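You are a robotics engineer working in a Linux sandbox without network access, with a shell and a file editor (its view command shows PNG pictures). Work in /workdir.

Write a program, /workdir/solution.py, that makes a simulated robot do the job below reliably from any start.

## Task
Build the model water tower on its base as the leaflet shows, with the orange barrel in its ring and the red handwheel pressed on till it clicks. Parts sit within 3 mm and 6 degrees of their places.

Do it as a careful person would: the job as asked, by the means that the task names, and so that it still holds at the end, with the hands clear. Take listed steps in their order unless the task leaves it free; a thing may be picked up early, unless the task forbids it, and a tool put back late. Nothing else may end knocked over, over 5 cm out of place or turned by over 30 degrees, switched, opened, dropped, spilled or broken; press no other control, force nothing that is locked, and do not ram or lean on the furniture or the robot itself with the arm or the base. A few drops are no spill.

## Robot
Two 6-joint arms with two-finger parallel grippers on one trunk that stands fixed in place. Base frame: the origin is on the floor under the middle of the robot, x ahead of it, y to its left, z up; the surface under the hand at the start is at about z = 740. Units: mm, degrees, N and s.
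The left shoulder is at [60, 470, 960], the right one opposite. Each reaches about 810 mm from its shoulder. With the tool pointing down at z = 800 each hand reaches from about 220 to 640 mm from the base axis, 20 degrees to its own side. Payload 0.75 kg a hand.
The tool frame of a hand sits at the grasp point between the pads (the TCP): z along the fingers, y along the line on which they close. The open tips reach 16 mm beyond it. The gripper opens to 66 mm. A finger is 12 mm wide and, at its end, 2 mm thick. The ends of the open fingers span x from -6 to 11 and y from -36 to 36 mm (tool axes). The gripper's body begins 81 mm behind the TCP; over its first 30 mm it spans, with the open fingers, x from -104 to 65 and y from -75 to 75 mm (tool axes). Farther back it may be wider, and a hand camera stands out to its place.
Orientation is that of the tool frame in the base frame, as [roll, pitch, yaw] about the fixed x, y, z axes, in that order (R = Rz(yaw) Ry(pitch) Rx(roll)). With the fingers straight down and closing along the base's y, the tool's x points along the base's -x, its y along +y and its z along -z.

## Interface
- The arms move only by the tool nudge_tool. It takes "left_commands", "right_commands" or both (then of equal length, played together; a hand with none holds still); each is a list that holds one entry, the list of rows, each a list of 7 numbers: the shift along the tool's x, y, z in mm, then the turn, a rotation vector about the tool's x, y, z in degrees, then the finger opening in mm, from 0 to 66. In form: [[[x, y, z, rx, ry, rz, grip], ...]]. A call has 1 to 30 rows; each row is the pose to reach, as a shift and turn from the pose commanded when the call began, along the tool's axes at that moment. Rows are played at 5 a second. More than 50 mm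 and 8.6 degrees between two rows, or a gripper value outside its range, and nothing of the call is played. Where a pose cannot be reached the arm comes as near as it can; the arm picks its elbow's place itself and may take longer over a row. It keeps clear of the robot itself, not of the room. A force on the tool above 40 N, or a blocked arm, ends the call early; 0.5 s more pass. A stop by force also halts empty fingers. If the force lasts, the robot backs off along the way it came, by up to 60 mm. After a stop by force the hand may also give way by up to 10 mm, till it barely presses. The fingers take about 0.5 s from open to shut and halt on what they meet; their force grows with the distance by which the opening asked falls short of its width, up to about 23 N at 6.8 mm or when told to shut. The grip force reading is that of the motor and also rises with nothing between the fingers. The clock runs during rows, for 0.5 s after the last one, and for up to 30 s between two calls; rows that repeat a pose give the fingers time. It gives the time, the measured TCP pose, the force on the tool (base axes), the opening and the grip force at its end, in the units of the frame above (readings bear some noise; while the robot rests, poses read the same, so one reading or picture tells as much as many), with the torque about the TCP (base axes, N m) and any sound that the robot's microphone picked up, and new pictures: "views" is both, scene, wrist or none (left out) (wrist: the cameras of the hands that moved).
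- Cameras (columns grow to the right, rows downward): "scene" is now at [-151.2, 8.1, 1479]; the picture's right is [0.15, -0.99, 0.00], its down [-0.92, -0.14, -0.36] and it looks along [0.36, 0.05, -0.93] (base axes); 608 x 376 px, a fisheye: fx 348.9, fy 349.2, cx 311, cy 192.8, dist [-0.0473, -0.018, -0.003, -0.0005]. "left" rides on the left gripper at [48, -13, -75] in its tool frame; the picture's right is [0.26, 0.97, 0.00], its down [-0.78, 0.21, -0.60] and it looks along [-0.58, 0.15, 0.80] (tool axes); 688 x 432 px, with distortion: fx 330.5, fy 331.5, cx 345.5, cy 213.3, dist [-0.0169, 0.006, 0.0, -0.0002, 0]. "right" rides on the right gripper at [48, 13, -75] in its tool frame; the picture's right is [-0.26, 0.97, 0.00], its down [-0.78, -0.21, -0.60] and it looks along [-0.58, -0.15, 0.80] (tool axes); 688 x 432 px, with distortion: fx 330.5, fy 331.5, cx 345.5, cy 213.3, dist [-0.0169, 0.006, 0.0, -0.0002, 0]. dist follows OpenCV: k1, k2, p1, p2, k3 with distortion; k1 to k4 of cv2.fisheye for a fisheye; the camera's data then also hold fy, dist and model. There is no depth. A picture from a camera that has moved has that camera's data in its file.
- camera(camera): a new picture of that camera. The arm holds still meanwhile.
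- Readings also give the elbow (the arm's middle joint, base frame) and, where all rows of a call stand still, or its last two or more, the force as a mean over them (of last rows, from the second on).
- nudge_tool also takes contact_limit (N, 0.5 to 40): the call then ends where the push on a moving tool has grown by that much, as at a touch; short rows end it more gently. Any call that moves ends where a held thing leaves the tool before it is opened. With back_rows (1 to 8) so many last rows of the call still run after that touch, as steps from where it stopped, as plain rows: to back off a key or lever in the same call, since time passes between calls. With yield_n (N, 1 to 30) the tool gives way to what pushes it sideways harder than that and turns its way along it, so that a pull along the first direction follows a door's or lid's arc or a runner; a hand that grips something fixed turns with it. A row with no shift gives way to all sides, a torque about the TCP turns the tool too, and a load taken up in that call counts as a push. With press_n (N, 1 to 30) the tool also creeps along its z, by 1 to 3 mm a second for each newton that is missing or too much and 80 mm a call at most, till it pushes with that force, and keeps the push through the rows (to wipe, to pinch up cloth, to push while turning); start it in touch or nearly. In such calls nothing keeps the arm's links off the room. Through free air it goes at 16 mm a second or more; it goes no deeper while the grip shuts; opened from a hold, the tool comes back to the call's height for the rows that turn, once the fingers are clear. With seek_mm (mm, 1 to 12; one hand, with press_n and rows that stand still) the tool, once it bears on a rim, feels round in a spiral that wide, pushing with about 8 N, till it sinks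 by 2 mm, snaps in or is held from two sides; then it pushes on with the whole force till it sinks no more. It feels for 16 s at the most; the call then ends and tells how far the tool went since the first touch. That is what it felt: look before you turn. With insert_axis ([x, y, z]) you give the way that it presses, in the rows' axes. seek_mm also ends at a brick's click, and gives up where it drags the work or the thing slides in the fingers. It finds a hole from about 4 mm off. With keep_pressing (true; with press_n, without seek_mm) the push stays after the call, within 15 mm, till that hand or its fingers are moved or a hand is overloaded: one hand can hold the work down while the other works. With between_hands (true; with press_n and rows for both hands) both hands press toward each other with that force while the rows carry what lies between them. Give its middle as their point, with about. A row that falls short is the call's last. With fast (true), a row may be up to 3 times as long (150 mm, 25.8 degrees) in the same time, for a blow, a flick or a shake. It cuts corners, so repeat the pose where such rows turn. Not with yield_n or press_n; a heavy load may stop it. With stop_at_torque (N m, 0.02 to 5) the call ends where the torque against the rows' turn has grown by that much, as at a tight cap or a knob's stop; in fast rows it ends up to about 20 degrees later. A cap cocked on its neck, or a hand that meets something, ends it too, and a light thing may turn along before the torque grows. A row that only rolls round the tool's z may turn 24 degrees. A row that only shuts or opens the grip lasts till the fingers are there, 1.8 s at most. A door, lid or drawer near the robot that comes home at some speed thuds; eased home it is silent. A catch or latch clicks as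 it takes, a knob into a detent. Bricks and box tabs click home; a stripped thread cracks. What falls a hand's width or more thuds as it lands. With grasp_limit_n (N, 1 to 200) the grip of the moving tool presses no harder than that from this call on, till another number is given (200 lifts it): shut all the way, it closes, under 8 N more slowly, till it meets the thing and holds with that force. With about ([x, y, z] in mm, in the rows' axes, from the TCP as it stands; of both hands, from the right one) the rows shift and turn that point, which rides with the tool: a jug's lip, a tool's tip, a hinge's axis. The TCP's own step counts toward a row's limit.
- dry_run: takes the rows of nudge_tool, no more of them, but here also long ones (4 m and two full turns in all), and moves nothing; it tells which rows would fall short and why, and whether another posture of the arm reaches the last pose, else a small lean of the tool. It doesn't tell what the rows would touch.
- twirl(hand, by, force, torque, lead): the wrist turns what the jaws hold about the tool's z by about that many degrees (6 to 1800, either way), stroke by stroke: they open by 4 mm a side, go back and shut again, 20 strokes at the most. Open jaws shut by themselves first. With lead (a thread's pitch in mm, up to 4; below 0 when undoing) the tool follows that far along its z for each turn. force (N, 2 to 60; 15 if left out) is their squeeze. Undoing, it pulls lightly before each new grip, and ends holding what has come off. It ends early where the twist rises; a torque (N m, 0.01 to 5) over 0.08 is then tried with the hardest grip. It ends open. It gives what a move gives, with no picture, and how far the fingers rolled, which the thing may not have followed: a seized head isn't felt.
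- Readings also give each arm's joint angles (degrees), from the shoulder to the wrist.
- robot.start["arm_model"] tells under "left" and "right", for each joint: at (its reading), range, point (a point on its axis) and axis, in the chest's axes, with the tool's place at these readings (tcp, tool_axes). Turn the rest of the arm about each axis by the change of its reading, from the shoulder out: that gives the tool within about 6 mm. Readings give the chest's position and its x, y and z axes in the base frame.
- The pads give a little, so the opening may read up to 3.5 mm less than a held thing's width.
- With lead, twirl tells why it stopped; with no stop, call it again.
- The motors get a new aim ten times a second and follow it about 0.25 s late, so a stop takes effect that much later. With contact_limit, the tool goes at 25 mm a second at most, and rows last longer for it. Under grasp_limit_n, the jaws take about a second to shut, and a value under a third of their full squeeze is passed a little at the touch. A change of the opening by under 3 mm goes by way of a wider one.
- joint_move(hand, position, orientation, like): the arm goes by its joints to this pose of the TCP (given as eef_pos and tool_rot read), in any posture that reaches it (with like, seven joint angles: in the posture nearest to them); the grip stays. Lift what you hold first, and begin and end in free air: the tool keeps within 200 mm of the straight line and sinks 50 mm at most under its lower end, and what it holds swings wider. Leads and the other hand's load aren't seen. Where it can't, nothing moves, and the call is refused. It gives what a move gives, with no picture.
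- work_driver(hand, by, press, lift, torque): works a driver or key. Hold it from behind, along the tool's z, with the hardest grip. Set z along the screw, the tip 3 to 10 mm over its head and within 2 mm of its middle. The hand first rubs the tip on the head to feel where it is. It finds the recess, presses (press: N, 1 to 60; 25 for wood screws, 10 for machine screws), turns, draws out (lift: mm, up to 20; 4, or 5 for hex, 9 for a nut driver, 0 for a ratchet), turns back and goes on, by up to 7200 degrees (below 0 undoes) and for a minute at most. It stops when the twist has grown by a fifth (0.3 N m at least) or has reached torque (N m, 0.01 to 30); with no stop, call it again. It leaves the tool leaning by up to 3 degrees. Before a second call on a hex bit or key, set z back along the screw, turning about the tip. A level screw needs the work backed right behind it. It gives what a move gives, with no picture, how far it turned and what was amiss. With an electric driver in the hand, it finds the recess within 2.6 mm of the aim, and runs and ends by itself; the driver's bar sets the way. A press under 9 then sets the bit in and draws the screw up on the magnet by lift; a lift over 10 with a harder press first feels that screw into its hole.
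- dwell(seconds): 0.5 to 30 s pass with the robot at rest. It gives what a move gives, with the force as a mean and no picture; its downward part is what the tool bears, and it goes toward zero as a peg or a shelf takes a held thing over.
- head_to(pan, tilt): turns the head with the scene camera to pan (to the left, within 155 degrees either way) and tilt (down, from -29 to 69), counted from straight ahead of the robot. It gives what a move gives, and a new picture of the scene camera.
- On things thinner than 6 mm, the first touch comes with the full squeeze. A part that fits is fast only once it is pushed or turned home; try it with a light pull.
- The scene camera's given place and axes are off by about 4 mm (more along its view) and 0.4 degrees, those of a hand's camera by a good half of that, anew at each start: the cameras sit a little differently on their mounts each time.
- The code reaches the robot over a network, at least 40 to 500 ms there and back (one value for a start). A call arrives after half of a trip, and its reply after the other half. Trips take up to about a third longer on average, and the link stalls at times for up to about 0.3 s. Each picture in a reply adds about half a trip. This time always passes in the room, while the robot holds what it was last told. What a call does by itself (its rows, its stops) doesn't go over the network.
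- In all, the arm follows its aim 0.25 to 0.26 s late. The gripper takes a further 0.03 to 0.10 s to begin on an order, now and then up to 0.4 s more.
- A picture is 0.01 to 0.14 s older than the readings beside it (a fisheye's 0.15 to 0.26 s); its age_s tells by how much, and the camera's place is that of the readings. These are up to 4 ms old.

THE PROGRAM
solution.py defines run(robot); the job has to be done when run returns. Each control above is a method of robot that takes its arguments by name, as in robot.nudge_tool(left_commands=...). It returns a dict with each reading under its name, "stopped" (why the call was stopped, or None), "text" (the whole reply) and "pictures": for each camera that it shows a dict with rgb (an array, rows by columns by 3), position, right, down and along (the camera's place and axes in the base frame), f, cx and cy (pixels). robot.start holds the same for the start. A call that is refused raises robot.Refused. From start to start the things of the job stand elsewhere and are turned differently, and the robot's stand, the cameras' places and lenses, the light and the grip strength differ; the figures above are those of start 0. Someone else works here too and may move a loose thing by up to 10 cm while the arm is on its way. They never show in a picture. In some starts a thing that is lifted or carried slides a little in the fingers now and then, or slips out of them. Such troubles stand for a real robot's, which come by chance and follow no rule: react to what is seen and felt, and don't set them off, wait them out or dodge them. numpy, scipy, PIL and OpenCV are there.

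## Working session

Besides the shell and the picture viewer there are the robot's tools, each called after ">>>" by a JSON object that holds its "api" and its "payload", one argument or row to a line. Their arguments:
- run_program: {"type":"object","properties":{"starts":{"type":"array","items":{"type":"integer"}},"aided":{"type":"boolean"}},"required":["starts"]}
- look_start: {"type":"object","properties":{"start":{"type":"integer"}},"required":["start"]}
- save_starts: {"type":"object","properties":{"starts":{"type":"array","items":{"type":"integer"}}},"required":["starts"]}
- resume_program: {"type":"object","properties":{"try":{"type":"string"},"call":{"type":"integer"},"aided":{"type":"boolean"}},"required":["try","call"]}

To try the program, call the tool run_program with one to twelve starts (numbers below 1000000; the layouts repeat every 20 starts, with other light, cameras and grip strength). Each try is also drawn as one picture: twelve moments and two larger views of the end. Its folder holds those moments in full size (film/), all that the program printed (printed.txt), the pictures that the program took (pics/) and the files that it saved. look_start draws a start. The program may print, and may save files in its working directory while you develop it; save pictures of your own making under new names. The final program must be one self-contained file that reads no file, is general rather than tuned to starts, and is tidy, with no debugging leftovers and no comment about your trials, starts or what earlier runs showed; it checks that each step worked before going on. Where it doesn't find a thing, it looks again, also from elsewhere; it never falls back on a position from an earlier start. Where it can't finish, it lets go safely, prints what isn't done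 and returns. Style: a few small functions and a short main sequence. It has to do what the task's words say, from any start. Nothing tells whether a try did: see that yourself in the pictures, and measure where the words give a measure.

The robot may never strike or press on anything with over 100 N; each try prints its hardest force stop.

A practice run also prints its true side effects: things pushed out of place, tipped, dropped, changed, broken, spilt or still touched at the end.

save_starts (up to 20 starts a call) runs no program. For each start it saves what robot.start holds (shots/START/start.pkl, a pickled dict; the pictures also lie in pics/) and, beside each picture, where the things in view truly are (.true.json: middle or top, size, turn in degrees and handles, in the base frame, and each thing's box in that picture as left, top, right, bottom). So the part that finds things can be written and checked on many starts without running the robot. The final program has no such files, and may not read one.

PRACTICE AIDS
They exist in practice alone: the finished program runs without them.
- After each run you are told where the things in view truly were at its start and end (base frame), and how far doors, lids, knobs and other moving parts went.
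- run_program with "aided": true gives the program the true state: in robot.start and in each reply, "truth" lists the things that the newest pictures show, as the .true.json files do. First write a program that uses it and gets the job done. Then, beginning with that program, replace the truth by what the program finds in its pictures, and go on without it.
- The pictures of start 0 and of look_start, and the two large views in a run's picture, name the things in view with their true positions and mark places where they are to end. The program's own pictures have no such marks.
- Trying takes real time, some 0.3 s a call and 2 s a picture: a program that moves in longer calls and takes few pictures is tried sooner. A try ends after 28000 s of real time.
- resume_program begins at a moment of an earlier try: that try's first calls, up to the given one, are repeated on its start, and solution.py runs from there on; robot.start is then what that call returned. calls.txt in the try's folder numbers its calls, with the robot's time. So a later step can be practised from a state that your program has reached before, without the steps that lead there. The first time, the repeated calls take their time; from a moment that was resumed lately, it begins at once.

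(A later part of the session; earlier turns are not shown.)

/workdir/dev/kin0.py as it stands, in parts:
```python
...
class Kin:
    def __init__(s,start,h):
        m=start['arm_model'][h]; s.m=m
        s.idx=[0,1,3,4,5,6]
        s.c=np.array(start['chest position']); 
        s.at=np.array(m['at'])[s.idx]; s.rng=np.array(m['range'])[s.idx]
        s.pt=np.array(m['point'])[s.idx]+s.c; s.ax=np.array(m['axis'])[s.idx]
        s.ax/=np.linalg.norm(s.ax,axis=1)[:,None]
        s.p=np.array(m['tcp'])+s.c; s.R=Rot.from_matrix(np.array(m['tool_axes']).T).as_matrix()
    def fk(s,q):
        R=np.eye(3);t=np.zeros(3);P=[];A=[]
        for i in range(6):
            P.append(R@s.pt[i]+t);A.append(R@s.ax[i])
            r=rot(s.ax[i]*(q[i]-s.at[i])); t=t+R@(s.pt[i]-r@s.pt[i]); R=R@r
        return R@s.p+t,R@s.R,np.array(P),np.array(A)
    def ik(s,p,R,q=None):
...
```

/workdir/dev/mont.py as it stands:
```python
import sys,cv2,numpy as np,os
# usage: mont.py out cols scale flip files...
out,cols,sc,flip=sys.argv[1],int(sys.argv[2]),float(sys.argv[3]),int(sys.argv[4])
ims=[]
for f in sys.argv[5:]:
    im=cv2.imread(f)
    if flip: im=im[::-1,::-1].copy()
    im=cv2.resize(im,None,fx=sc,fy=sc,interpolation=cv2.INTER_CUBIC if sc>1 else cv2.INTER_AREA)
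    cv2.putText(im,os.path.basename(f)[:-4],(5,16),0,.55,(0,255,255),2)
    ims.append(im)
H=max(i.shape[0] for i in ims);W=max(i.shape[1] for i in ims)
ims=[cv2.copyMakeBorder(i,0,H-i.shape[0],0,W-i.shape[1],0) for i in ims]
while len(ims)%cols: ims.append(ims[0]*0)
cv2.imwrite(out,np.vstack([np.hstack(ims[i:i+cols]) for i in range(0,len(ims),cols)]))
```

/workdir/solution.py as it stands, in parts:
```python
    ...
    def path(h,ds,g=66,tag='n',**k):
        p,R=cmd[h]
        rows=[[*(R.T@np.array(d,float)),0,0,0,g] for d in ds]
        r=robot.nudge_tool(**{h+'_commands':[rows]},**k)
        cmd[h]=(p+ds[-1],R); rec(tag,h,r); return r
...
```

View /workdir/dev/v/a.png

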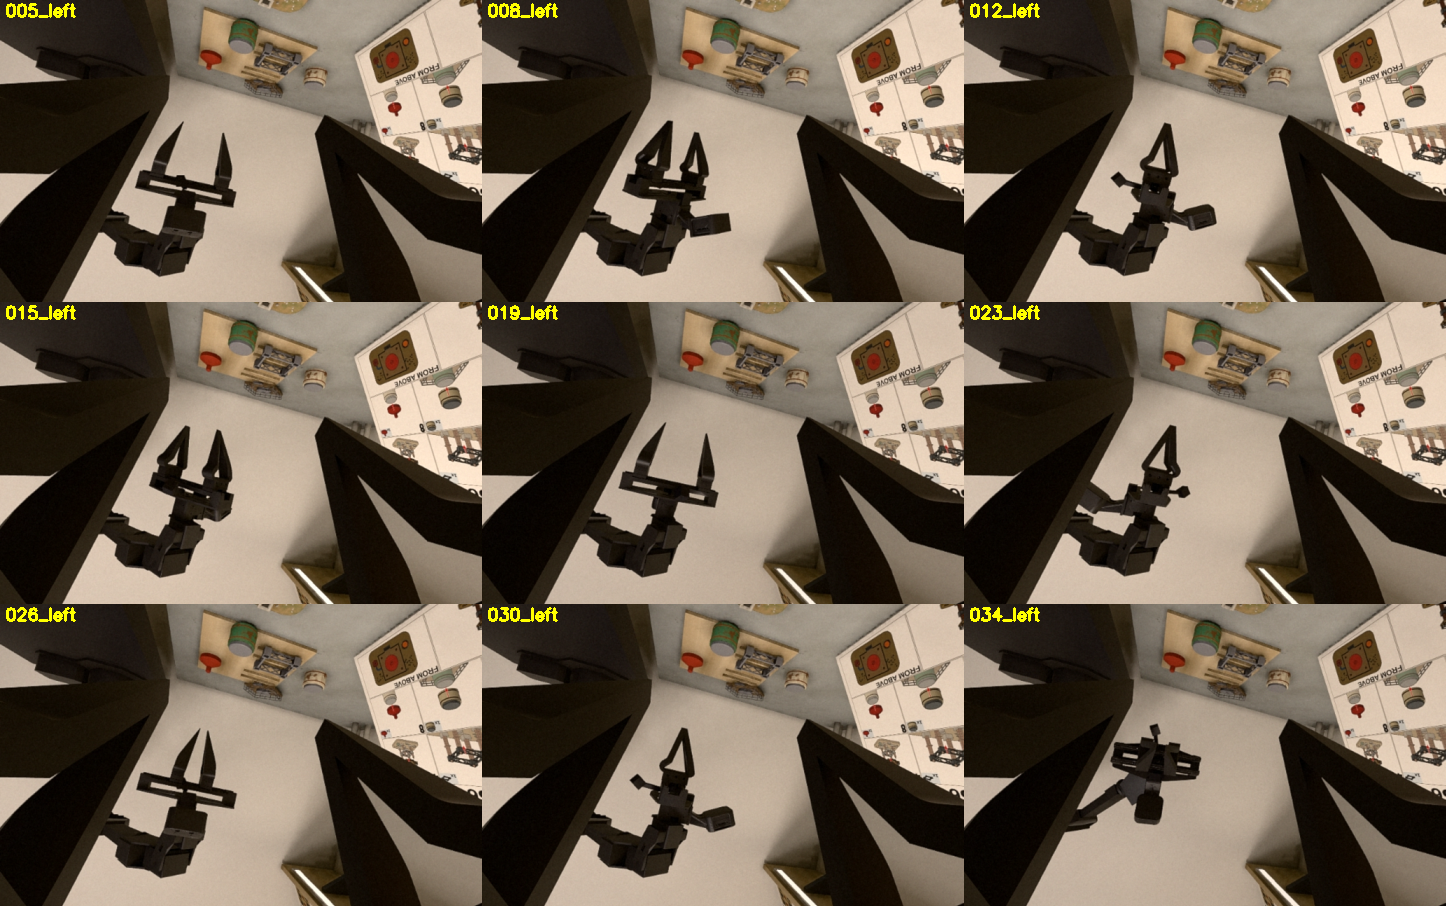

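```bash
cd /workdir; python3 -c "
import pickle,numpy as np,sys
sys.path.insert(0,'dev')
from kin0 import *
np.set_printoptions(precision=2,suppress=True,linewidth=200)
for run,s in (('006_start4',4),('006_start13',13)):
  L=pickle.load(open(f'runs/{run}/log.pkl','rb'))
  st=pickle.load(open(f'shots/{s}/start.pkl','rb'))
  X=[];T=[]
  for l in L:
    h=l['h'];k=Kin(st,h)
    q=np.array(l[h+'_joint angles'])[k.idx]
    qc,_=k.ik(*l['cmd'],q)
    p,R,P,A=k.fk(q)
    J=np.vstack([np.cross(A,p-P).T/1000,A.T])
    tau=J.T@np.r_[l[h+'_contact_force'],l[h+'_torque']]
    X.append(q-qc);T.append(tau)
    if s==13: print(h,l['tag'],l['cmd'][0],q.round(),q-qc,tau)
  X=np.array(X);T=np.array(T)
  if s==4:
    for j in range(6):
      c=np.polyfit(X[:,j],T[:,j],1); print(j,c,'Nm/rad',c[0]*57.3,'res',np.std(T[:,j]-np.polyval(c,X[:,j])),X[:,j].min(),X[:,j].max())
"; F=($(ls runs/006_start13/pics/*right.png | grep -v 000_)); python3 dev/mont.py dev/v/a.png 3 0.6 1 ${F[@]:0:6}
```

```text
0 [ 0.86 -0.03] Nm/rad 49.36459873467476 res 0.29469172839591407 -0.2558844759080543 0.3176486218355521
1 [ 0.24 -0.1 ] Nm/rad 13.51715818748047 res 0.6466315521430792 0.012134101728491942 3.0397415299901454
2 [ 2.66 -1.1 ] Nm/rad 152.34856009172904 res 0.5583844504818603 -0.3751382352668884 1.4233600222112273
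3 [-0.08 -0.  ] Nm/rad -4.416909046761758 res 0.05482703655679137 -0.50431432985384 0.2709473849230202
4 [-1.62 -0.06] Nm/rad -92.82017792862092 res 0.6809841398422547 -0.47959007917010155 0.49276835187538737
5 [-0.04  0.01] Nm/rad -2.069812177208163 res 0.023012522300694338 -0.37896225587516374 0.40698881232119266
left jm [ 330.  190. 1020.] [ 25.  -5. 120.  55.  57. -93.] [ 0.2   1.71 -0.17 -0.66  0.19  0.12] [-0.49  0.29 -1.12  0.23 -0.74 -0.03]
right jm [ 330. -110. 1000.] [ 53.  19.  77.   0.  85. -36.] [0.16 0.41 0.01 0.03 0.24 0.4 ] [ 0.11 -0.47 -0.89  0.03 -0.37 -0.01]
right dw [ 330. -110. 1000.] [ 53.  19.  77.   0.  85. -37.] [ 0.16  0.42  0.31  0.02 -0.15  0.3 ] [ 0.4  -0.81 -1.38  0.2  -0.59 -0.02]
right jm [ 330. -110. 1000.] [53. 19. 77.  0. 85.  8.] [ 0.17  0.52  0.3  -0.01 -0.16 -0.39] [ 0.25 -0.51 -0.34  0.06 -0.01 -0.03]
right dw [ 330. -110. 1000.] [53. 19. 77.  0. 85.  8.] [ 0.17  0.52  0.3  -0.01 -0.16 -0.19] [ 0.06 -0.12  0.08  0.04  0.12 -0.05]
right jm [ 330. -110. 1000.] [53. 19. 77.  0. 85. 53.] [ 0.17  0.53  0.28 -0.04 -0.14 -0.28] [ 0.08 -0.09  0.48  0.05  0.35 -0.  ]
right dw [ 330. -110. 1000.] [53. 19. 77.  0. 85. 53.] [ 0.07  0.53  0.28 -0.04 -0.04 -0.18] [-0.12  0.2   0.35 -0.07  0.08 -0.01]
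right jm [ 330. -110. 1000.] [53. 19. 77.  0. 85. 98.] [ 0.07  0.54  0.27  0.05  0.   -0.29] [ 0.3  -0.01  0.38  0.12  0.24  0.  ]
right dw [ 330. -110. 1000.] [53. 19. 77.  0. 85. 98.] [ 0.07  0.54  0.27  0.05  0.   -0.19] [-0.15 -0.09  0.48 -0.08  0.35  0.01]
right jm [ 330. -110. 1000.] [ 53.  19.  77.   0.  85. 143.] [ 0.06  0.54  0.26 -0.04  0.03 -0.39] [ 0.24 -0.16  0.12  0.15  0.19  0.01]
right dw [ 330. -110. 1000.] [ 53.  19.  77.   0.  85. 143.] [ 0.06  0.54  0.26 -0.03  0.03 -0.29] [ 0.15 -0.04  0.42  0.06  0.3   0.  ]
right jm [ 330. -110. 1000.] [  53.   19.   77.   -0.   85. -127.] [ 0.05  0.62  0.4  -0.17 -0.19  0.19] [ 0.26 -0.37 -0.3   0.13 -0.09  0.02]
right dw [ 330. -110. 1000.] [  53.   19.   77.   -0.   85. -127.] [ 0.05  0.62  0.4  -0.17 -0.19  0.19] [-0.1  -0.58 -0.33 -0.02  0.02  0.02]
right jm [ 330. -110. 1000.] [ 53.  19.  77.   0.  85. -37.] [ 0.06  0.61  0.42  0.12  0.04 -0.3 ] [ 0.13  0.02  0.36  0.03  0.26 -0.04]
right n [ 330. -110. 1000.] [ 53.  19.  77.   0.  85. -37.] [0.06 0.61 0.42 0.02 0.04 0.1 ] [ 0.25 -0.25 -0.08  0.03  0.09 -0.01]
right jm [ 330. -110. 1000.] [53. 19. 77.  0. 85. 52.] [-0.03  0.63  0.29  0.16  0.06 -0.58] [ 0.26 -0.39  0.15  0.11  0.34  0.  ]
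right dw [ 330. -110. 1000.] [53. 19. 77.  0. 85. 53.] [-0.03  0.64  0.28 -0.04  0.06 -0.08] [-0.4  -0.2   0.05 -0.17  0.18 -0.04]
right jm [ 330.  -60. 1040.] [  38.   12.  119.  111.   58. -133.] [ 0.2   1.94 -0.1  -0.56 -0.01  0.38] [-0.13  0.87 -0.58  0.22 -0.46 -0.02]
right dw [ 330.  -60. 1040.] [  38.   12.  119.  111.   58. -133.] [ 0.1   1.84  0.   -0.56 -0.01  0.38] [-1.24  0.97 -0.6   0.39 -0.76  0.  ]
right n [ 330.  -60. 1040.] [  38.   12.  119.  111.   58. -133.] [-0.    1.84  0.   -0.56 -0.11  0.38] [-0.4   0.95 -0.13  0.15 -0.55  0.01]
left jm [ 330.  400. 1020.] [ 15. -13. 114.   0.  81.  14.] [ 0.18  1.43  0.74  0.18 -0.13 -0.28] [-0.07  0.73  0.72 -0.03 -0.16 -0.  ]
right jm [340. -25. 900.] [59. 31. 77. -2. 63. 14.] [-0.12  0.37  0.87  0.33 -0.29 -0.38] [-0.12  0.48  1.9   0.03  1.18  0.  ]
right n [340. -25. 820.] [59. 38. 81. -3. 52. 16.] [ 0.28  0.6  -0.26 -0.29  0.31  0.24] [-0.3  -1.01 -0.9  -0.08 -0.2  -0.  ]
right n [340. -25. 778.] [59. 42. 82. -4. 46. 16.] [ 0.18  0.32 -0.05 -0.24  0.26 -0.05] [-0.   -1.68 -1.38 -0.   -0.37  0.03]
right n [340. -25. 778.] [58. 42. 82. -3. 46. 16.] [-0.22  0.42 -0.05  0.16  0.16  0.35] [-0.09 -1.81 -0.44  0.18  0.24  0.18]
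right n [340. -25. 808.] [58. 42. 82. -3. 50. 16.] [-0.22  3.31  0.54  0.37 -0.11  0.63] [-0.24  2.79 -0.01  0.23 -1.07  0.14]
right n [430. -25. 808.] [51. 50. 63. -1. 59.  6.] [ 0.01  1.64  0.53 -0.08  0.33  0.25] [-0.29  5.58  4.9  -0.08  1.84 -0.02]
```

View /workdir/dev/v/a.png

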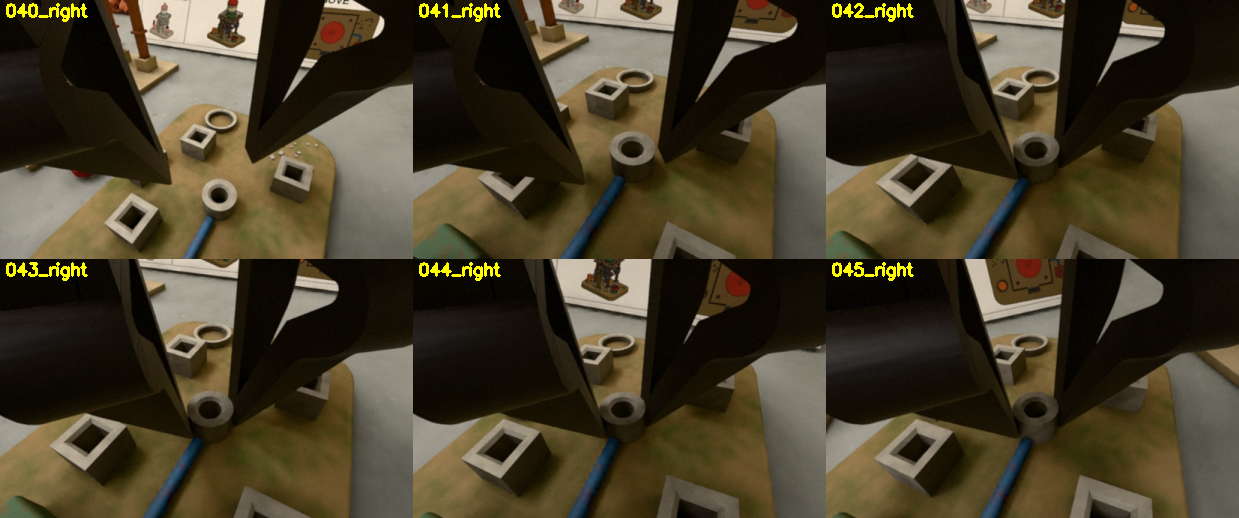

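```bash
cd /workdir; python3 -c "
import pickle,numpy as np,sys
sys.path.insert(0,'dev')
from kin0 import *
np.set_printoptions(precision=2,suppress=True,linewidth=200)
L=pickle.load(open(f'runs/006_start4/log.pkl','rb'))
st=pickle.load(open(f'shots/4/start.pkl','rb'))
for mode in range(3):
  M=[];Y=[];TT=[];EE=[]
  for l in L:
    h=l['h'];k=Kin(st,h)
    q=np.array(l[h+'_joint angles'])[k.idx]
    qc,_=k.ik(*l['cmd'],q)
    q,_=k.ik(np.array(l[h+'_eef_pos']),Rot.from_euler('xyz',l[h+'_tool_rot'],degrees=True).as_matrix(),q)
    p,R,P,A=k.fk(q)
    J=np.vstack([np.cross(A,p-P).T/1000,A.T])
    G=[np.linalg.inv(J.T)[:3],np.linalg.pinv(J[:3].T),np.linalg.pinv(np.vstack([J[:3],J[3:]*.1]).T,)[:3]][mode]
    e=np.radians(q-qc)
    M.append(np.hstack([G*e,G[:,1:3]]));Y.append(l[h+'_contact_force']);TT.append(l[h+'_torque']);EE.append(e)
  M=np.vstack(M);Y=np.ravel(Y)
  c=np.linalg.lstsq(M,Y,rcond=None)[0]
  print(mode,c,np.std((M@c-Y).reshape(-1,3),axis=0))
print(np.std(TT,axis=0))
print(np.linalg.svd(J[:3])[1])
"
```

```text
0 [ 9.61 46.86 61.12 25.19 -3.3   2.17 -0.97 -0.41] [1.08 1.18 0.55]
1 [     -5.75      44.41     205.23     109.84     152.05 -398549.15      -0.97      -1.67] [1.11 1.25 1.1 ]
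2 [ 9.61 46.86 61.12 25.19 -3.3   2.17 -0.97 -0.41] [1.08 1.18 0.55]
[0.08 0.08 0.02]
[0.77 0.62 0.23]
```

```bash
cd /workdir
cat > dev/kin.py <<'EOF'
import numpy as np
from scipy.spatial.transform import Rotation
UPPER=np.array([59.55,0,300.]); FORE=300.; HAND=199.7
LIM=np.array([[-175,175],[-104,70],[2,178],[-175,175],[-105,126],[-175,175.]])
SH={'left':np.array([60,470,960.]),'right':np.array([60,-470,960.])}
SIGN={'left':np.array([-1,1,1,-1,1,-1.]),'right':np.ones(6)}
def rot(v): return Rotation.from_rotvec(v,degrees=True).as_matrix()
def rotvec(R): return Rotation.from_matrix(R).as_rotvec(degrees=True)
def pose(p=(0,0,0),R=np.eye(3)):
    T=np.eye(4);T[:3,:3]=R;T[:3,3]=p;return T
def turn(axis,a):
    a=np.radians(a);c,s=np.cos(a),np.sin(a);i,j=(axis+1)%3,(axis+2)%3
    T=np.zeros(np.shape(a)+(4,4));T[...,3,3]=T[...,axis,axis]=1
    T[...,i,i]=T[...,j,j]=c;T[...,j,i]=s;T[...,i,j]=-s
    return T
inv=np.linalg.inv
LINKS=[(2,(0,0,0)),(1,UPPER),(1,(0,0,FORE)),(2,(0,0,0)),(1,(0,0,0)),(2,(0,0,HAND))]
def chain(h,q):
    q=np.asarray(q,float);T=pose(SH[h]);out=[]
    for j,(ax,l) in enumerate(LINKS):
        T=T@turn(ax,q[...,j])@pose(l);out.append(T)
    return out
def fk(h,q): return chain(h,q)[-1]
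def ik(h,T):
    w=T[...,:3,3]-HAND*T[...,:3,2]-SH[h]
    r=np.hypot(w[...,0],w[...,1]);d=np.hypot(r,w[...,2]);U=np.linalg.norm(UPPER);k=np.arctan2(UPPER[0],UPPER[2])
    with np.errstate(invalid='ignore'):
        bend=np.arccos((d*d-U*U-FORE**2)/(2*U*FORE))
    q1=np.arctan2(w[...,1],w[...,0]);q2=np.arctan2(r,w[...,2])-np.arctan2(FORE*np.sin(bend),U+FORE*np.cos(bend))-k;q3=bend+k
    M=np.swapaxes((turn(2,np.degrees(q1))@turn(1,np.degrees(q2+q3)))[...,:3,:3],-1,-2)@T[...,:3,:3]
    return np.degrees(np.stack([q1,q2,q3,np.arctan2(M[...,1,2],M[...,0,2]),np.arccos(np.clip(M[...,2,2],-1,1)),np.arctan2(M[...,2,1],-M[...,2,0])],-1))
def tool(p,yaw,lean,spin=0): return pose(p)@turn(2,yaw)@turn(1,180-lean)@turn(2,spin)
def read_T(r,h): return pose(r[h+'_eef_pos'],Rotation.from_euler('xyz',r[h+'_tool_rot'],degrees=True).as_matrix())
def read_q(r,h): return ik(h,read_T(r,h))
def cam_T(p): 
    return pose(p['position'],Rotation.from_matrix(np.array([p['right'],p['down'],p['along']]).T).as_matrix())
def rows_for(h,qc,qs,g):
    I=inv(fk(h,qc));rows=[]
    for q in qs:
        D=I@fk(h,q);rows.append([*map(float,D[:3,3]),*map(float,rotvec(D[:3,:3])),float(g)])
    return rows
def steps(h,a,b,mm=40,deg=7.5):
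    n=1
    while True:
        qs=a+(b-a)*np.linspace(0,1,n+1)[:,None];T=fk(h,qs);D=inv(T[:-1])@T[1:]
        if np.linalg.norm(D[:,:3,3],axis=1).max()<mm and np.linalg.norm(rotvec(D[:,:3,:3]),axis=1).max()<deg: return list(qs[1:])
        n+=1
EOF
cat > solution.py <<'EOF'
import sys,pickle,time; sys.path.insert(0,'/workdir/dev')
from kin import *
def run(robot):
    log=[];qc={}
    st=robot.start
    tr={t['name']:t for t in st['truth']}
    base=np.array(tr['tower base']['centre'])
    MOUNT={h:inv(read_T(st,h))@cam_T(st['pictures'][h]) for h in SH}
    def jm(h,T):
        robot.joint_move(hand=h,position=T[:3,3].tolist(),orientation=Rotation.from_matrix(T[:3,:3]).as_euler('xyz',degrees=True).tolist())
        qc[h]=ik(h,T)
    def play(h,qs,tag,views=None):
        while qs:
            part,qs=qs[:30],qs[30:]
            k={'views':views} if views and not qs else {}
            r=robot.nudge_tool(**{h+'_commands':[rows_for(h,qc[h],part,66)]},**k); qc[h]=part[-1]
        log.append(dict(tag=tag,h=h,qc=qc[h].copy(),r=r))
        if r['stopped']: print(r['stopped'])
        return r
    home={h:tool([330,SH[h][1]*.85,1060],0,10) for h in SH}
    for h in SH: jm(h,home[h])
    log.append(dict(tag='scene',r=robot.head_to(pan=0,tilt=52)))
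    rs=np.random.RandomState(int(base[0]))
    for h in SH:
        n=0
        while n<22:
            az=np.degrees(np.arctan2(*(base-SH[h])[1::-1]))
            T=tool([0,0,0],az+rs.uniform(-50,50),rs.uniform(0,50),rs.choice([0,0,rs.uniform(-170,170)]))
            C=T@MOUNT[h]
            v=C[:3,:3]@[rs.uniform(-.1,.1),rs.uniform(-.35,-.1),1]
            if v[2]>-.5: continue
            T[:3,3]=base-v*rs.uniform(150,260)-C[:3,3]
            q=ik(h,T)
            if not np.all((q>LIM[:,0]+6)&(q<LIM[:,1]-6)) or q[4]<20 or q[2]<30 or abs(q[3])>100: continue
            s=rs.choice([-1,1],6)
            pre=q-s*[1.5,4,3,2,2,2]
            qs=steps(h,qc[h],pre)+steps(h,pre,q,15,3)+[q]*2
            TT=fk(h,np.array(qs))
            pts=np.array([[0,0,16,1],[65,0,-70,1],[-104,0,-110,1],[0,75,-81,1],[0,-75,-81,1]])
            W=np.einsum('nij,kj->nki',TT,pts)
            if (W[...,2]<np.where(W[...,1]>50,925,860)).any() or (W[...,0]>tr['tower leg']['centre'][0]+60).any(): continue
            r=play(h,qs,'edge'); log[-1]['s']=s
            qq=read_q(r,h)
            play(h,[qq-[0,1.4,.4,0,0,0]],'relax','wrist')
            n+=1
        play(h,steps(h,qc[h],ik(h,home[h])),'home')
    pickle.dump(dict(start=st,log=log),open('log.pkl','wb'))
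EOF
python3 -c "
import sys;sys.path.insert(0,'dev')
from kin import *
import pickle
np.set_printoptions(precision=3,suppress=True)
for s in (0,3,4):
  d=pickle.load(open(f'shots/{s}/start.pkl','rb'))
  for h in SH:
    print(read_q(d,h)*SIGN[h],d['arm_model'][h]['at']); print((inv(read_T(d,h))@cam_T(d['pictures'][h]))[:3].ravel(), [d['pictures'][h][k] for k in ('f','cx','cy','dist')])
"
```

```text
[-38.538   2.241  89.074  -0.038  90.825 -38.418] [-38.47, 2.28, 0.0, 89.02, -0.1, 90.86, -38.41]
[  0.255  -0.776  -0.577  47.744   0.967   0.205   0.152 -12.104   0.
  -0.596   0.803 -74.061] [330.5, 345.5, 213.3, array([-0.017,  0.006,  0.   , -0.   ,  0.   ])]
[50.867 10.826 74.927 -0.162 94.761 50.753] [50.85, 10.82, 0.0, 74.95, -0.09, 94.81, 50.73]
[ -0.257  -0.776  -0.575  48.238   0.966  -0.205  -0.154  12.632   0.001
  -0.596   0.803 -74.745] [330.5, 345.5, 213.3, array([-0.017,  0.006,  0.   , -0.   ,  0.   ])]
[ 61.614  25.565  51.501  -0.029 103.827  61.604] [61.62, 25.56, 0.0, 51.5, -0.04, 103.86, 61.55]
[  0.256  -0.775  -0.577  47.516   0.967   0.205   0.153 -12.069  -0.
  -0.597   0.802 -73.946] [330.5, 345.5, 213.3, array([-0.017,  0.006,  0.   , -0.   ,  0.   ])]
[ 32.95   -0.443 101.078  -0.066  80.002  32.86 ] [32.95, -0.46, 0.0, 101.09, -0.04, 80.0, 32.79]
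[ -0.256  -0.775  -0.577  48.227   0.967  -0.205  -0.153  12.764  -0.
  -0.597   0.802 -74.373] [330.5, 345.5, 213.3, array([-0.017,  0.006,  0.   , -0.   ,  0.   ])]
[-35.622   3.131  98.779  -0.035  80.031 -35.5  ] [-35.65, 3.12, 0.0, 98.78, -0.03, 80.11, -35.61]
[  0.255  -0.777  -0.575  47.701   0.967   0.204   0.153 -12.037  -0.001
  -0.595   0.803 -73.679] [330.5, 345.5, 213.3, array([-0.017,  0.006,  0.   , -0.   ,  0.   ])]
[17.898 14.878 82.719  0.059 82.91  17.89 ] [17.88, 14.92, 0.0, 82.63, 0.11, 83.04, 17.81]
[ -0.256  -0.777  -0.575  47.854   0.967  -0.207  -0.152  13.07   -0.001
  -0.594   0.804 -74.708] [330.5, 345.5, 213.3, array([-0.017,  0.006,  0.   , -0.   ,  0.   ])]
```

>>> {"api": "run_program", "payload": {
  "starts": [0,1,6,12,13,15],
  "aided": true
}}

```text
start 0: the program ran to its end; ended at 232 s after 95 calls; force stops 0; side effects: none; picture: runs/007_start0/film.png
truly, at the start (base frame, mm): tower base middle [412.0, -24.0, 759.0], turned -164.0 degrees; tower leg middle [530.0, 320.0, 805.0], turned -90.0 degrees; tower leg middle [530.0, 267.0, 805.0], turned -90.0 degrees; tower leg middle [530.0, 214.0, 805.0], turned -90.0 degrees; tower leg middle [530.0, 161.0, 805.0], turned -90.0 degrees; grey brace frame middle [545.0, -214.0, 761.0], turned -14.0 degrees; tower platform middle [568.0, -357.0, 767.0], turned -160.0 degrees; blue standpipe middle [455.0, 300.0, 816.0], turned -90.0 degrees; yellow model ladder middle [459.0, 200.0, 815.0], turned -90.0 degrees; green tank section middle [367.0, -301.0, 769.0], turned -34.0 degrees; cream tank section middle [409.0, -504.0, 761.0], turned -4.0 degrees; red tank roof middle [336.0, -403.0, 768.0], turned -71.0 degrees; red handwheel middle [456.0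, 108.0, 746.0], turned 87.0 degrees; tank board middle [450.0, -289.0, 748.0], turned -86.0 degrees; rusty roadside barrier middle [605.0, 813.0, 752.0], turned -86.0 degrees; green rag middle [627.0, 526.0, 761.0], its own corners [[631.0, 587.0, 742.0], [545.0, 551.0, 742.0], [701.0, 547.0, 764.0], [729.0, 539.0, 741.0]], 24% lying open
truly, at the end (base frame, mm): tower base middle [412.0, -24.0, 759.0], turned -164.0 degrees; tower leg middle [530.0, 320.0, 805.0], turned -90.0 degrees; tower leg middle [530.0, 267.0, 805.0], turned -90.0 degrees; tower leg middle [530.0, 214.0, 805.0], turned -90.0 degrees; tower leg middle [530.0, 161.0, 805.0], turned -90.0 degrees; grey brace frame middle [545.0, -214.0, 761.0], turned -14.0 degrees; tower platform middle [568.0, -357.0, 767.0], turned -160.0 degrees; blue standpipe middle [455.0, 300.0, 816.0], turned -90.0 degrees; yellow model ladder middle [459.0, 200.0, 815.0], turned -90.0 degrees; green tank section middle [367.0, -301.0, 769.0], turned -34.0 degrees; cream tank section middle [409.0, -504.0, 761.0], turned -4.0 degrees; red tank roof middle [336.0, -403.0, 768.0], turned -71.0 degrees; red handwheel middle [456.0, 108.0, 746.0], turned 87.0 degrees; tank board middle [450.0, -289.0, 748.0], turned -86.0 degrees; girder board middle [455.0, 240.0, 753.0], turned -90.0 degrees; green rag middle [627.0, 526.0, 761.0], its own corners [[631.0, 587.0, 742.0], [545.0, 551.0, 742.0], [701.0, 547.0, 764.0], [729.0, 539.0, 741.0]], 24% lying open

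start 1: the program ran to its end; ended at 231 s after 97 calls; force stops 0; side effects: none; picture: runs/007_start1/film.png
truly, at the start (base frame, mm): tower base middle [531.0, 25.0, 759.0], turned 3.0 degrees; tower leg middle [580.0, 320.0, 805.0], turned -90.0 degrees; tower leg middle [580.0, 267.0, 805.0], turned -90.0 degrees; tower leg middle [580.0, 214.0, 805.0], turned -90.0 degrees; tower leg middle [580.0, 161.0, 805.0], turned -90.0 degrees; grey brace frame middle [582.0, -218.0, 762.0], turned -56.0 degrees; tower platform middle [605.0, -383.0, 767.0], turned 104.0 degrees; blue standpipe middle [505.0, 300.0, 816.0], turned -90.0 degrees; yellow model ladder middle [509.0, 200.0, 815.0], turned -90.0 degrees; green tank section middle [359.0, -245.0, 766.0], turned -102.0 degrees; cream tank section middle [476.0, -506.0, 761.0], turned 106.0 degrees; red tank roof middle [364.0, -386.0, 766.0], turned 63.0 degrees; orange model barrel middle [413.0, 421.0, 756.0], turned 65.0 degrees; red handwheel middle [497.0, 398.0, 746.0], turned 176.0 degrees; tank board middle [505.0, -310.0, 748.0], turned -90.0 degrees
truly, at the end (base frame, mm): tower base middle [531.0, 25.0, 759.0], turned 3.0 degrees; tower leg middle [580.0, 320.0, 805.0], turned -90.0 degrees; tower leg middle [580.0, 267.0, 805.0], turned -90.0 degrees; tower leg middle [580.0, 214.0, 805.0], turned -90.0 degrees; tower leg middle [580.0, 161.0, 805.0], turned -90.0 degrees; grey brace frame middle [582.0, -218.0, 762.0], turned -56.0 degrees; tower platform middle [605.0, -383.0, 767.0], turned 104.0 degrees; blue standpipe middle [505.0, 300.0, 816.0], turned -90.0 degrees; yellow model ladder middle [509.0, 200.0, 815.0], turned -90.0 degrees; green tank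 section middle [359.0, -245.0, 766.0], turned -102.0 degrees; cream tank section middle [476.0, -506.0, 761.0], turned 106.0 degrees; red tank roof middle [364.0, -386.0, 766.0], turned 63.0 degrees; orange model barrel middle [413.0, 421.0, 756.0], turned 65.0 degrees; red handwheel middle [497.0, 398.0, 746.0], turned 176.0 degrees; tank board middle [505.0, -310.0, 748.0], turned -90.0 degrees; girder board middle [505.0, 240.0, 753.0], turned -90.0 degrees

start 6: the program ran to its end; ended at 208 s after 95 calls; force stops 0; side effects: none; picture: runs/007_start6/film.png
truly, at the start (base frame, mm): tower base middle [438.0, -17.0, 759.0], turned -92.0 degrees; tower leg middle [480.0, 320.0, 805.0], turned -90.0 degrees; tower leg middle [480.0, 267.0, 805.0], turned -90.0 degrees; tower leg middle [480.0, 214.0, 805.0], turned -90.0 degrees; tower leg middle [480.0, 161.0, 805.0], turned -90.0 degrees; grey brace frame middle [392.0, -190.0, 761.0], turned -64.0 degrees; tower platform middle [506.0, -378.0, 767.0], turned -26.0 degrees; blue standpipe middle [405.0, 300.0, 816.0], turned -90.0 degrees; yellow model ladder middle [409.0, 200.0, 815.0], turned -90.0 degrees; green tank section middle [299.0, 57.0, 761.0], turned 142.0 degrees; cream tank section middle [304.0, -361.0, 769.0], turned 98.0 degrees; red tank roof middle [304.0, -493.0, 760.0], turned 92.0 degrees; orange model barrel middle [546.0, 189.0, 751.0], turned -86.0 degrees; red handwheel middle [430.0, 120.0, 747.0], turned 113.0 degrees; girder board middle [405.0, 240.0, 753.0], turned -90.0 degrees; tank board middle [405.0, -310.0, 748.0], turned -90.0 degrees
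truly, at the end (base frame, mm): tower base middle [438.0, -17.0, 759.0], turned -92.0 degrees; tower leg middle [480.0, 320.0, 805.0], turned -90.0 degrees; tower leg middle [480.0, 267.0, 805.0], turned -90.0 degrees; tower leg middle [480.0, 214.0, 805.0], turned -90.0 degrees; tower leg middle [480.0, 161.0, 805.0], turned -90.0 degrees; grey brace frame middle [392.0, -190.0, 761.0], turned -64.0 degrees; tower platform middle [506.0, -378.0, 767.0], turned -26.0 degrees; blue standpipe middle [405.0, 300.0, 816.0], turned -90.0 degrees; yellow model ladder middle [409.0, 200.0, 815.0], turned -90.0 degrees; green tank section middle [299.0, 57.0, 761.0], turned 142.0 degrees; cream tank section middle [304.0, -361.0, 769.0], turned 98.0 degrees; red tank roof middle [304.0, -493.0, 760.0], turned 92.0 degrees; orange model barrel middle [546.0, 189.0, 751.0], turned -86.0 degrees; red handwheel middle [430.0, 120.0, 747.0], turned 113.0 degrees; tank board middle [405.0, -310.0, 748.0], turned -90.0 degrees; girder board middle [405.0, 240.0, 753.0], turned -90.0 degrees

start 12: the program ran to its end; ended at 219 s after 94 calls; force stops 0; side effects: none; picture: runs/007_start12/film.png
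truly, at the start (base frame, mm): tower base middle [451.0, -14.0, 759.0], turned 45.0 degrees; tower leg middle [611.0, 341.0, 805.0], turned -90.0 degrees; tower leg middle [611.0, 288.0, 805.0], turned -90.0 degrees; tower leg middle [611.0, 235.0, 805.0], turned -90.0 degrees; tower leg middle [610.0, 182.0, 805.0], turned -90.0 degrees; grey brace frame middle [507.0, -264.0, 763.0], turned -166.0 degrees; tower platform middle [555.0, -412.0, 766.0], turned -129.0 degrees; blue standpipe middle [536.0, 321.0, 816.0], turned -90.0 degrees; yellow model ladder middle [539.0, 221.0, 815.0], turned -90.0 degrees; green tank section middle [412.0, -228.0, 769.0], turned -87.0 degrees; cream tank section middle [418.0, -323.0, 769.0], turned -87.0 degrees; red tank roof middle [365.0, -432.0, 767.0], turned -38.0 degrees; orange model barrel middle [535.0, 258.0, 764.0], turned -77.0 degrees; red handwheel middle [458.0, 284.0, 754.0], turned 28.0 degrees; tank board middle [493.0, -319.0, 748.0], turned -87.0 degrees; rusty roadside barrier middle [655.0, 813.0, 752.0], turned -86.0 degrees
truly, at the end (base frame, mm): tower base middle [451.0, -14.0, 759.0], turned 45.0 degrees; tower leg middle [611.0, 341.0, 805.0], turned -90.0 degrees; tower leg middle [611.0, 288.0, 805.0], turned -90.0 degrees; tower leg middle [611.0, 235.0, 805.0], turned -90.0 degrees; tower leg middle [610.0, 182.0, 805.0], turned -90.0 degrees; grey brace frame middle [507.0, -264.0, 763.0], turned -166.0 degrees; tower platform middle [555.0, -412.0, 766.0], turned -129.0 degrees; blue standpipe middle [536.0, 321.0, 816.0], turned -90.0 degrees; yellow model ladder middle [539.0, 221.0, 815.0], turned -90.0 degrees; green tank section middle [412.0, -228.0, 769.0], turned -87.0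 degrees; cream tank section middle [418.0, -323.0, 769.0], turned -87.0 degrees; red tank roof middle [365.0, -432.0, 767.0], turned -38.0 degrees; orange model barrel middle [535.0, 258.0, 764.0], turned -77.0 degrees; red handwheel middle [458.0, 284.0, 754.0], turned 28.0 degrees; tank board middle [493.0, -319.0, 748.0], turned -87.0 degrees; girder board middle [536.0, 261.0, 753.0], turned -90.0 degrees

start 13: the program ran to its end; ended at 233 s after 97 calls; force stops 0; side effects: none; picture: runs/007_start13/film.png
truly, at the start (base frame, mm): tower base middle [340.0, -18.0, 759.0], turned -180.0 degrees; tower leg middle [480.0, 320.0, 805.0], turned -90.0 degrees; tower leg middle [480.0, 267.0, 805.0], turned -90.0 degrees; tower leg middle [480.0, 214.0, 805.0], turned -90.0 degrees; tower leg middle [480.0, 161.0, 805.0], turned -90.0 degrees; grey brace frame middle [465.0, -240.0, 765.0], turned -90.0 degrees; tower platform middle [503.0, -459.0, 760.0], turned -143.0 degrees; blue standpipe middle [405.0, 300.0, 816.0], turned -90.0 degrees; yellow model ladder middle [409.0, 200.0, 815.0], turned -90.0 degrees; green tank section middle [368.0, -183.0, 769.0], turned -28.0 degrees; cream tank section middle [589.0, -274.0, 761.0], turned 55.0 degrees; red tank roof middle [314.0, -357.0, 768.0], turned -32.0 degrees; orange model barrel middle [535.0, 304.0, 751.0], turned -92.0 degrees; red handwheel middle [325.0, 90.0, 746.0], turned -102.0 degrees; girder board middle [405.0, 240.0, 753.0], turned -90.0 degrees; water tower leaflet middle [682.0, 73.0, 873.0], turned -85.0 degrees
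truly, at the end (base frame, mm): tower base middle [340.0, -18.0, 759.0], turned -180.0 degrees; tower leg middle [480.0, 320.0, 805.0], turned -90.0 degrees; tower leg middle [480.0, 267.0, 805.0], turned -90.0 degrees; tower leg middle [480.0, 214.0, 805.0], turned -90.0 degrees; tower leg middle [480.0, 161.0, 805.0], turned -90.0 degrees; grey brace frame middle [465.0, -240.0, 765.0], turned -90.0 degrees; tower platform middle [503.0, -459.0, 760.0], turned -143.0 degrees; blue standpipe middle [405.0, 300.0, 816.0], turned -90.0 degrees; yellow model ladder middle [409.0, 200.0, 815.0], turned -90.0 degrees; green tank section middle [368.0, -183.0, 769.0], turned -28.0 degrees; cream tank section middle [589.0, -274.0, 761.0], turned 55.0 degrees; red tank roof middle [314.0, -357.0, 768.0], turned -32.0 degrees; red handwheel middle [325.0, 90.0, 746.0], turned -102.0 degrees; tank board middle [405.0, -310.0, 748.0], turned -90.0 degrees; girder board middle [405.0, 240.0, 753.0], turned -90.0 degrees; green rag middle [577.0, 526.0, 761.0], its own corners [[582.0, 586.0, 742.0], [495.0, 551.0, 742.0], [652.0, 547.0, 764.0], [679.0, 538.0, 741.0]], 24% lying open

start 15: the program ran to its end; ended at 223 s after 96 calls; force stops 0; side effects: none; picture: runs/007_start15/film.png
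truly, at the start (base frame, mm): tower base middle [452.0, -22.0, 759.0], turned -97.0 degrees; tower leg middle [580.0, 320.0, 805.0], turned -90.0 degrees; tower leg middle [580.0, 267.0, 805.0], turned -90.0 degrees; tower leg middle [580.0, 214.0, 805.0], turned -90.0 degrees; tower leg middle [580.0, 161.0, 805.0], turned -90.0 degrees; grey brace frame middle [534.0, -213.0, 762.0], turned 42.0 degrees; tower platform middle [540.0, -449.0, 760.0], turned -178.0 degrees; blue standpipe middle [505.0, 300.0, 816.0], turned -90.0 degrees; yellow model ladder middle [509.0, 200.0, 815.0], turned -90.0 degrees; green tank section middle [394.0, -221.0, 769.0], turned 66.0 degrees; cream tank section middle [423.0, -336.0, 769.0], turned 25.0 degrees; red tank roof middle [418.0, -476.0, 765.0], turned 7.0 degrees; orange model barrel middle [391.0, 114.0, 751.0], turned -4.0 degrees; red handwheel middle [653.0, 301.0, 746.0], turned -136.0 degrees; girder board middle [505.0, 240.0, 753.0], turned -90.0 degrees; tank board middle [505.0, -310.0, 748.0], turned -90.0 degrees
truly, at the end (base frame, mm): tower base middle [452.0, -22.0, 759.0], turned -97.0 degrees; tower leg middle [580.0, 320.0, 805.0], turned -90.0 degrees; tower leg middle [580.0, 267.0, 805.0], turned -90.0 degrees; tower leg middle [580.0, 214.0, 805.0], turned -90.0 degrees; tower leg middle [580.0, 161.0, 805.0], turned -90.0 degrees; grey brace frame middle [534.0, -213.0, 762.0], turned 42.0 degrees; tower platform middle [540.0, -449.0, 760.0], turned -178.0 degrees; blue standpipe middle [505.0, 300.0, 816.0], turned -90.0 degrees; yellow model ladder middle [509.0, 200.0, 815.0], turned -90.0 degrees; green tank section middle [394.0, -221.0, 769.0], turned 66.0 degrees; cream tank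 section middle [423.0, -336.0, 769.0], turned 25.0 degrees; red tank roof middle [418.0, -476.0, 765.0], turned 7.0 degrees; orange model barrel middle [391.0, 114.0, 751.0], turned -4.0 degrees; tank board middle [505.0, -310.0, 748.0], turned -90.0 degrees; girder board middle [505.0, 240.0, 753.0], turned -90.0 degrees
```

```bash
cd /workdir; cat > dev/fric.py <<'EOF'
import pickle,sys,glob
sys.path.insert(0,'/workdir/dev')
from kin import *
np.set_printoptions(precision=2,suppress=True,linewidth=200)
def load(h,q):
    C=chain(h,q);P=[SH[h],SH[h],C[1][:3,3],C[2][:3,3],C[2][:3,3],C[2][:3,3]]
    A=[C[j][:3,LINKS[j][0]] for j in range(6)]
    pts=[(1,(SH[h]+C[1][:3,3])/2,1.0),(2,(C[1][:3,3]+C[2][:3,3])/2,1.1),(5,C[2][:3,3]+C[5][:3,2]*90,1.0)]
    return np.array([sum(np.cross(p-P[j],[0,0,-9.8*m])@A[j]/1000 for k,p,m in pts if k>=j) for j in range(6)])
if __name__=='__main__':
  for f in sorted(glob.glob('runs/007_*/log.pkl')):
    L=pickle.load(open(f,'rb'))['log']
    for h in SH:
        I=[i for i,l in enumerate(L) if l['tag']=='edge' and l['h']==h]
        E=np.array([read_q(L[i]['r'],h)-L[i]['qc'] for i in I]);S=np.array([L[i]['s'] for i in I]);G=np.array([load(h,L[i]['qc']) for i in I])
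        Dr=np.array([(read_T(L[i+1]['r'],h)-read_T(L[i]['r'],h))[:3,3] for i in I])
        out=[]
        for j in range(6):
            X=np.c_[np.ones(len(I)),-S[:,j]]
            if j in(1,2): X=np.c_[G[:,j],-S[:,j]*abs(G[:,j])]
            c=np.linalg.lstsq(X,E[:,j],rcond=None)[0];out.append(f'{c} {np.std(E[:,j]-X@c):.2f}')
        print(f[9:16],h[0],' | '.join(out),'relax',np.linalg.norm(Dr,axis=1).mean().round(2))
  print(np.c_[G[:,1:3],S[:,1:3],E[:,1:3]][np.lexsort((G[:,1],S[:,1]))])
EOF
python3 dev/fric.py
```

```text
start0/ l [0.01 0.15] 0.07 | [0.13 0.11] 0.15 | [0.15 0.07] 0.31 | [-0.01  0.17] 0.13 | [-0.17  0.21] 0.30 | [0.04 0.21] 0.17 relax 0.7
start0/ r [-0.07  0.17] 0.08 | [0.16 0.14] 0.14 | [0.1  0.12] 0.18 | [0.06 0.15] 0.18 | [0.11 0.09] 0.17 | [-0.13  0.14] 0.20 relax 0.73
start1/ l [-0.01  0.15] 0.06 | [0.14 0.11] 0.18 | [0.1  0.04] 0.45 | [-0.08  0.12] 0.13 | [-0.01  0.18] 0.27 | [-0.05  0.15] 0.16 relax 1.09
start1/ r [-0.01  0.15] 0.07 | [0.15 0.12] 0.26 | [0.09 0.08] 0.50 | [-0.    0.15] 0.21 | [0.03 0.25] 0.29 | [-0.03  0.22] 0.20 relax 1.04
start12 l [0.02 0.15] 0.06 | [0.15 0.12] 0.17 | [0.09 0.1 ] 0.32 | [-0.04  0.16] 0.13 | [0.04 0.21] 0.26 | [-0.05  0.24] 0.11 relax 0.85
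start12 r [0.04 0.19] 0.09 | [0.15 0.11] 0.14 | [0.07 0.06] 0.20 | [-0.05  0.2 ] 0.20 | [0.04 0.14] 0.19 | [0.02 0.2 ] 0.17 relax 0.78
start13 l [0.02 0.15] 0.09 | [0.15 0.12] 0.21 | [0.09 0.09] 0.35 | [-0.05  0.11] 0.18 | [0.05 0.17] 0.24 | [0.   0.22] 0.19 relax 0.6
start13 r [0.02 0.11] 0.11 | [0.16 0.12] 0.15 | [0.09 0.11] 0.26 | [-0.06  0.04] 0.23 | [-0.02  0.1 ] 0.21 | [0.08 0.12] 0.30 relax 0.47
start15 l [0.   0.17] 0.04 | [0.14 0.11] 0.18 | [0.11 0.04] 0.32 | [-0.06  0.05] 0.14 | [-0.1   0.14] 0.27 | [-0.    0.23] 0.10 relax 1.04
start15 r [0.   0.14] 0.06 | [0.15 0.12] 0.14 | [0.09 0.07] 0.23 | [-0.07  0.13] 0.15 | [0.01 0.16] 0.22 | [0.03 0.22] 0.14 relax 0.61
start6/ l [-0.    0.12] 0.07 | [0.15 0.12] 0.17 | [0.1  0.09] 0.33 | [-0.05  0.14] 0.17 | [-0.02  0.19] 0.27 | [0.03 0.2 ] 0.16 relax 0.71
start6/ r [-0.01  0.14] 0.07 | [0.15 0.13] 0.11 | [0.11 0.1 ] 0.21 | [0.02 0.18] 0.14 | [-0.14  0.18] 0.17 | [0.02 0.14] 0.17 relax 0.61
[[ 9.78  4.48 -1.    1.    2.79 -0.2 ]
 [10.75  4.57 -1.    1.    2.78  0.37]
 [ 7.9   4.2   1.   -1.    0.17  0.89]
 [ 8.65  3.73  1.    1.    0.16  0.18]
 [ 8.65  4.46  1.   -1.    0.24  0.73]
 [ 8.72  4.33  1.    1.    0.17  0.1 ]
 [ 9.01  4.34  1.    1.    0.19 -0.17]
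 [ 9.16  4.5   1.   -1.    0.23  0.91]
 [ 9.44  4.43  1.   -1.    0.27  0.64]
 [ 9.64  4.51  1.   -1.    0.22  1.03]
 [ 9.83  4.49  1.    1.    0.06  0.25]
 [ 9.86  4.5   1.    1.    0.16  0.09]
 [ 9.98  4.43  1.    1.    0.38 -0.11]
 [10.17  4.59  1.   -1.    0.08  1.1 ]
 [10.26  4.59  1.    1.    0.2   0.07]
 [10.51  4.61  1.   -1.    0.4   0.72]
 [10.52  4.57  1.    1.    0.13  0.19]
 [10.57  4.57  1.   -1.    0.12  1.17]
 [10.58  4.58  1.   -1.    0.13  1.24]
 [10.62  4.5   1.    1.    0.31 -0.06]
 [10.82  4.57  1.   -1.    0.35  0.75]
 [10.98  4.61  1.   -1.   -0.07  1.48]]
```

```bash
cd /workdir; cat > solution.py <<'EOF'
import sys,pickle,time; sys.path.insert(0,'/workdir/dev')
from kin import *
from fric import load
def run(robot):
    log=[];qc={}
    st=robot.start
    def jm(h,T):
        robot.joint_move(hand=h,position=T[:3,3].tolist(),orientation=Rotation.from_matrix(T[:3,:3]).as_euler('xyz',degrees=True).tolist())
        qc[h]=ik(h,T)
    def play(h,qs,tag,**kw):
        while qs:
            part,qs=qs[:30],qs[30:]
            r=robot.nudge_tool(**{h+'_commands':[rows_for(h,qc[h],part,66)]}); qc[h]=part[-1]
        r={k:v for k,v in r.items() if k not in('text','truth','pictures')}
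        log.append(dict(tag=tag,h=h,qc=qc[h].copy(),r=r,**kw))
        return r
    home={h:tool([330,SH[h][1]*.85,1060],0,10) for h in SH}
    for h in SH: jm(h,home[h])
    mode=0 if st['head pan, tilt'][1]>50 else 1
    rs=np.random.RandomState(1)
    for h,T0 in (('left',tool([480,0,880],-50,42)),('right',tool([420,-20,900],45,30))):
        q=ik(h,T0); 
        play(h,steps(h,qc[h],ik(h,pose([0,0,80])@T0)),'go')
        r=play(h,steps(h,qc[h],q),'go')
        G=load(h,q)
        mid=np.array([0,.15*G[1],.1*G[2],0,0,0]);half=np.array([.15,.12*G[1],.09*G[2],.15,.18,.2])
        T=T0
        for i in range(50):
            q0=read_q(r,h)
            d=rs.randn(3)*rs.choice([.7,2,5])
            T=pose(d+.2*(T0-T)[:3,3])@read_T(r,h)
            q=ik(h,T); dq=q-q0; s=np.sign(dq)
            e=q-mid+s*half
            if mode==0: qs=[e,e,e,q-mid]
            else: qs=[e,e,e,e,e,e,q-mid,q-mid]
            r=play(h,qs,'small',q0=q0,q=q,e=e,T=T,mid=mid,half=half)
            if i%10==9: r=play(h,[qc[h]]*5,'still')
        play(h,steps(h,qc[h],ik(h,pose([0,0,100])@T0)),'go')
        play(h,steps(h,qc[h],ik(h,home[h])),'home')
    pickle.dump(dict(log=log),open('log.pkl','wb'))
EOF
cat > dev/an1.py <<'EOF'
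import pickle,sys,glob
sys.path.insert(0,'/workdir/dev')
from kin import *
np.set_printoptions(precision=2,suppress=True,linewidth=200)
for f in sorted(glob.glob(sys.argv[1]+'/log.pkl')):
    L=pickle.load(open(f,'rb'))['log']
    for h in SH:
        S=[l for l in L if l['tag']=='small' and l['h']==h]
        err=np.array([read_T(l['r'],h)[:3,3]-l['T'][:3,3] for l in S])
        print(f,h,'err mean',err.mean(0),'sd',err.std(0))
        Q=np.array([read_q(l['r'],h) for l in S]);Q0=np.array([l['q0'] for l in S]);E=np.array([l['e'] for l in S]);Qt=np.array([l['q'] for l in S])
        JA=np.array([np.array(l['r'][h+'_joint angles'])[[0,1,3,4,5,6]]*SIGN[h] for l in S])
        print('  ja-q',(JA-Q).mean(0),(JA-Q).std(0))
        for j in range(6):
            o=[]
            for s in(1,-1):
                m=(Qt-Q0)[:,j]*s>.15
                o.append(f'n{m.sum()} edge {(Q-E)[m,j].mean():.2f} sd {(Q-E)[m,j].std():.2f} ja {(JA-E)[m,j].std():.2f}' if m.sum()>1 else '')
            print('   ',j,o)
        print('  still',[ (read_T(L[i]['r'],h)-read_T(L[i-1]['r'],h))[:3,3] for i in range(len(L)) if L[i]['tag']=='still' and L[i]['h']==h])
EOF
```

```text
(no output)
```

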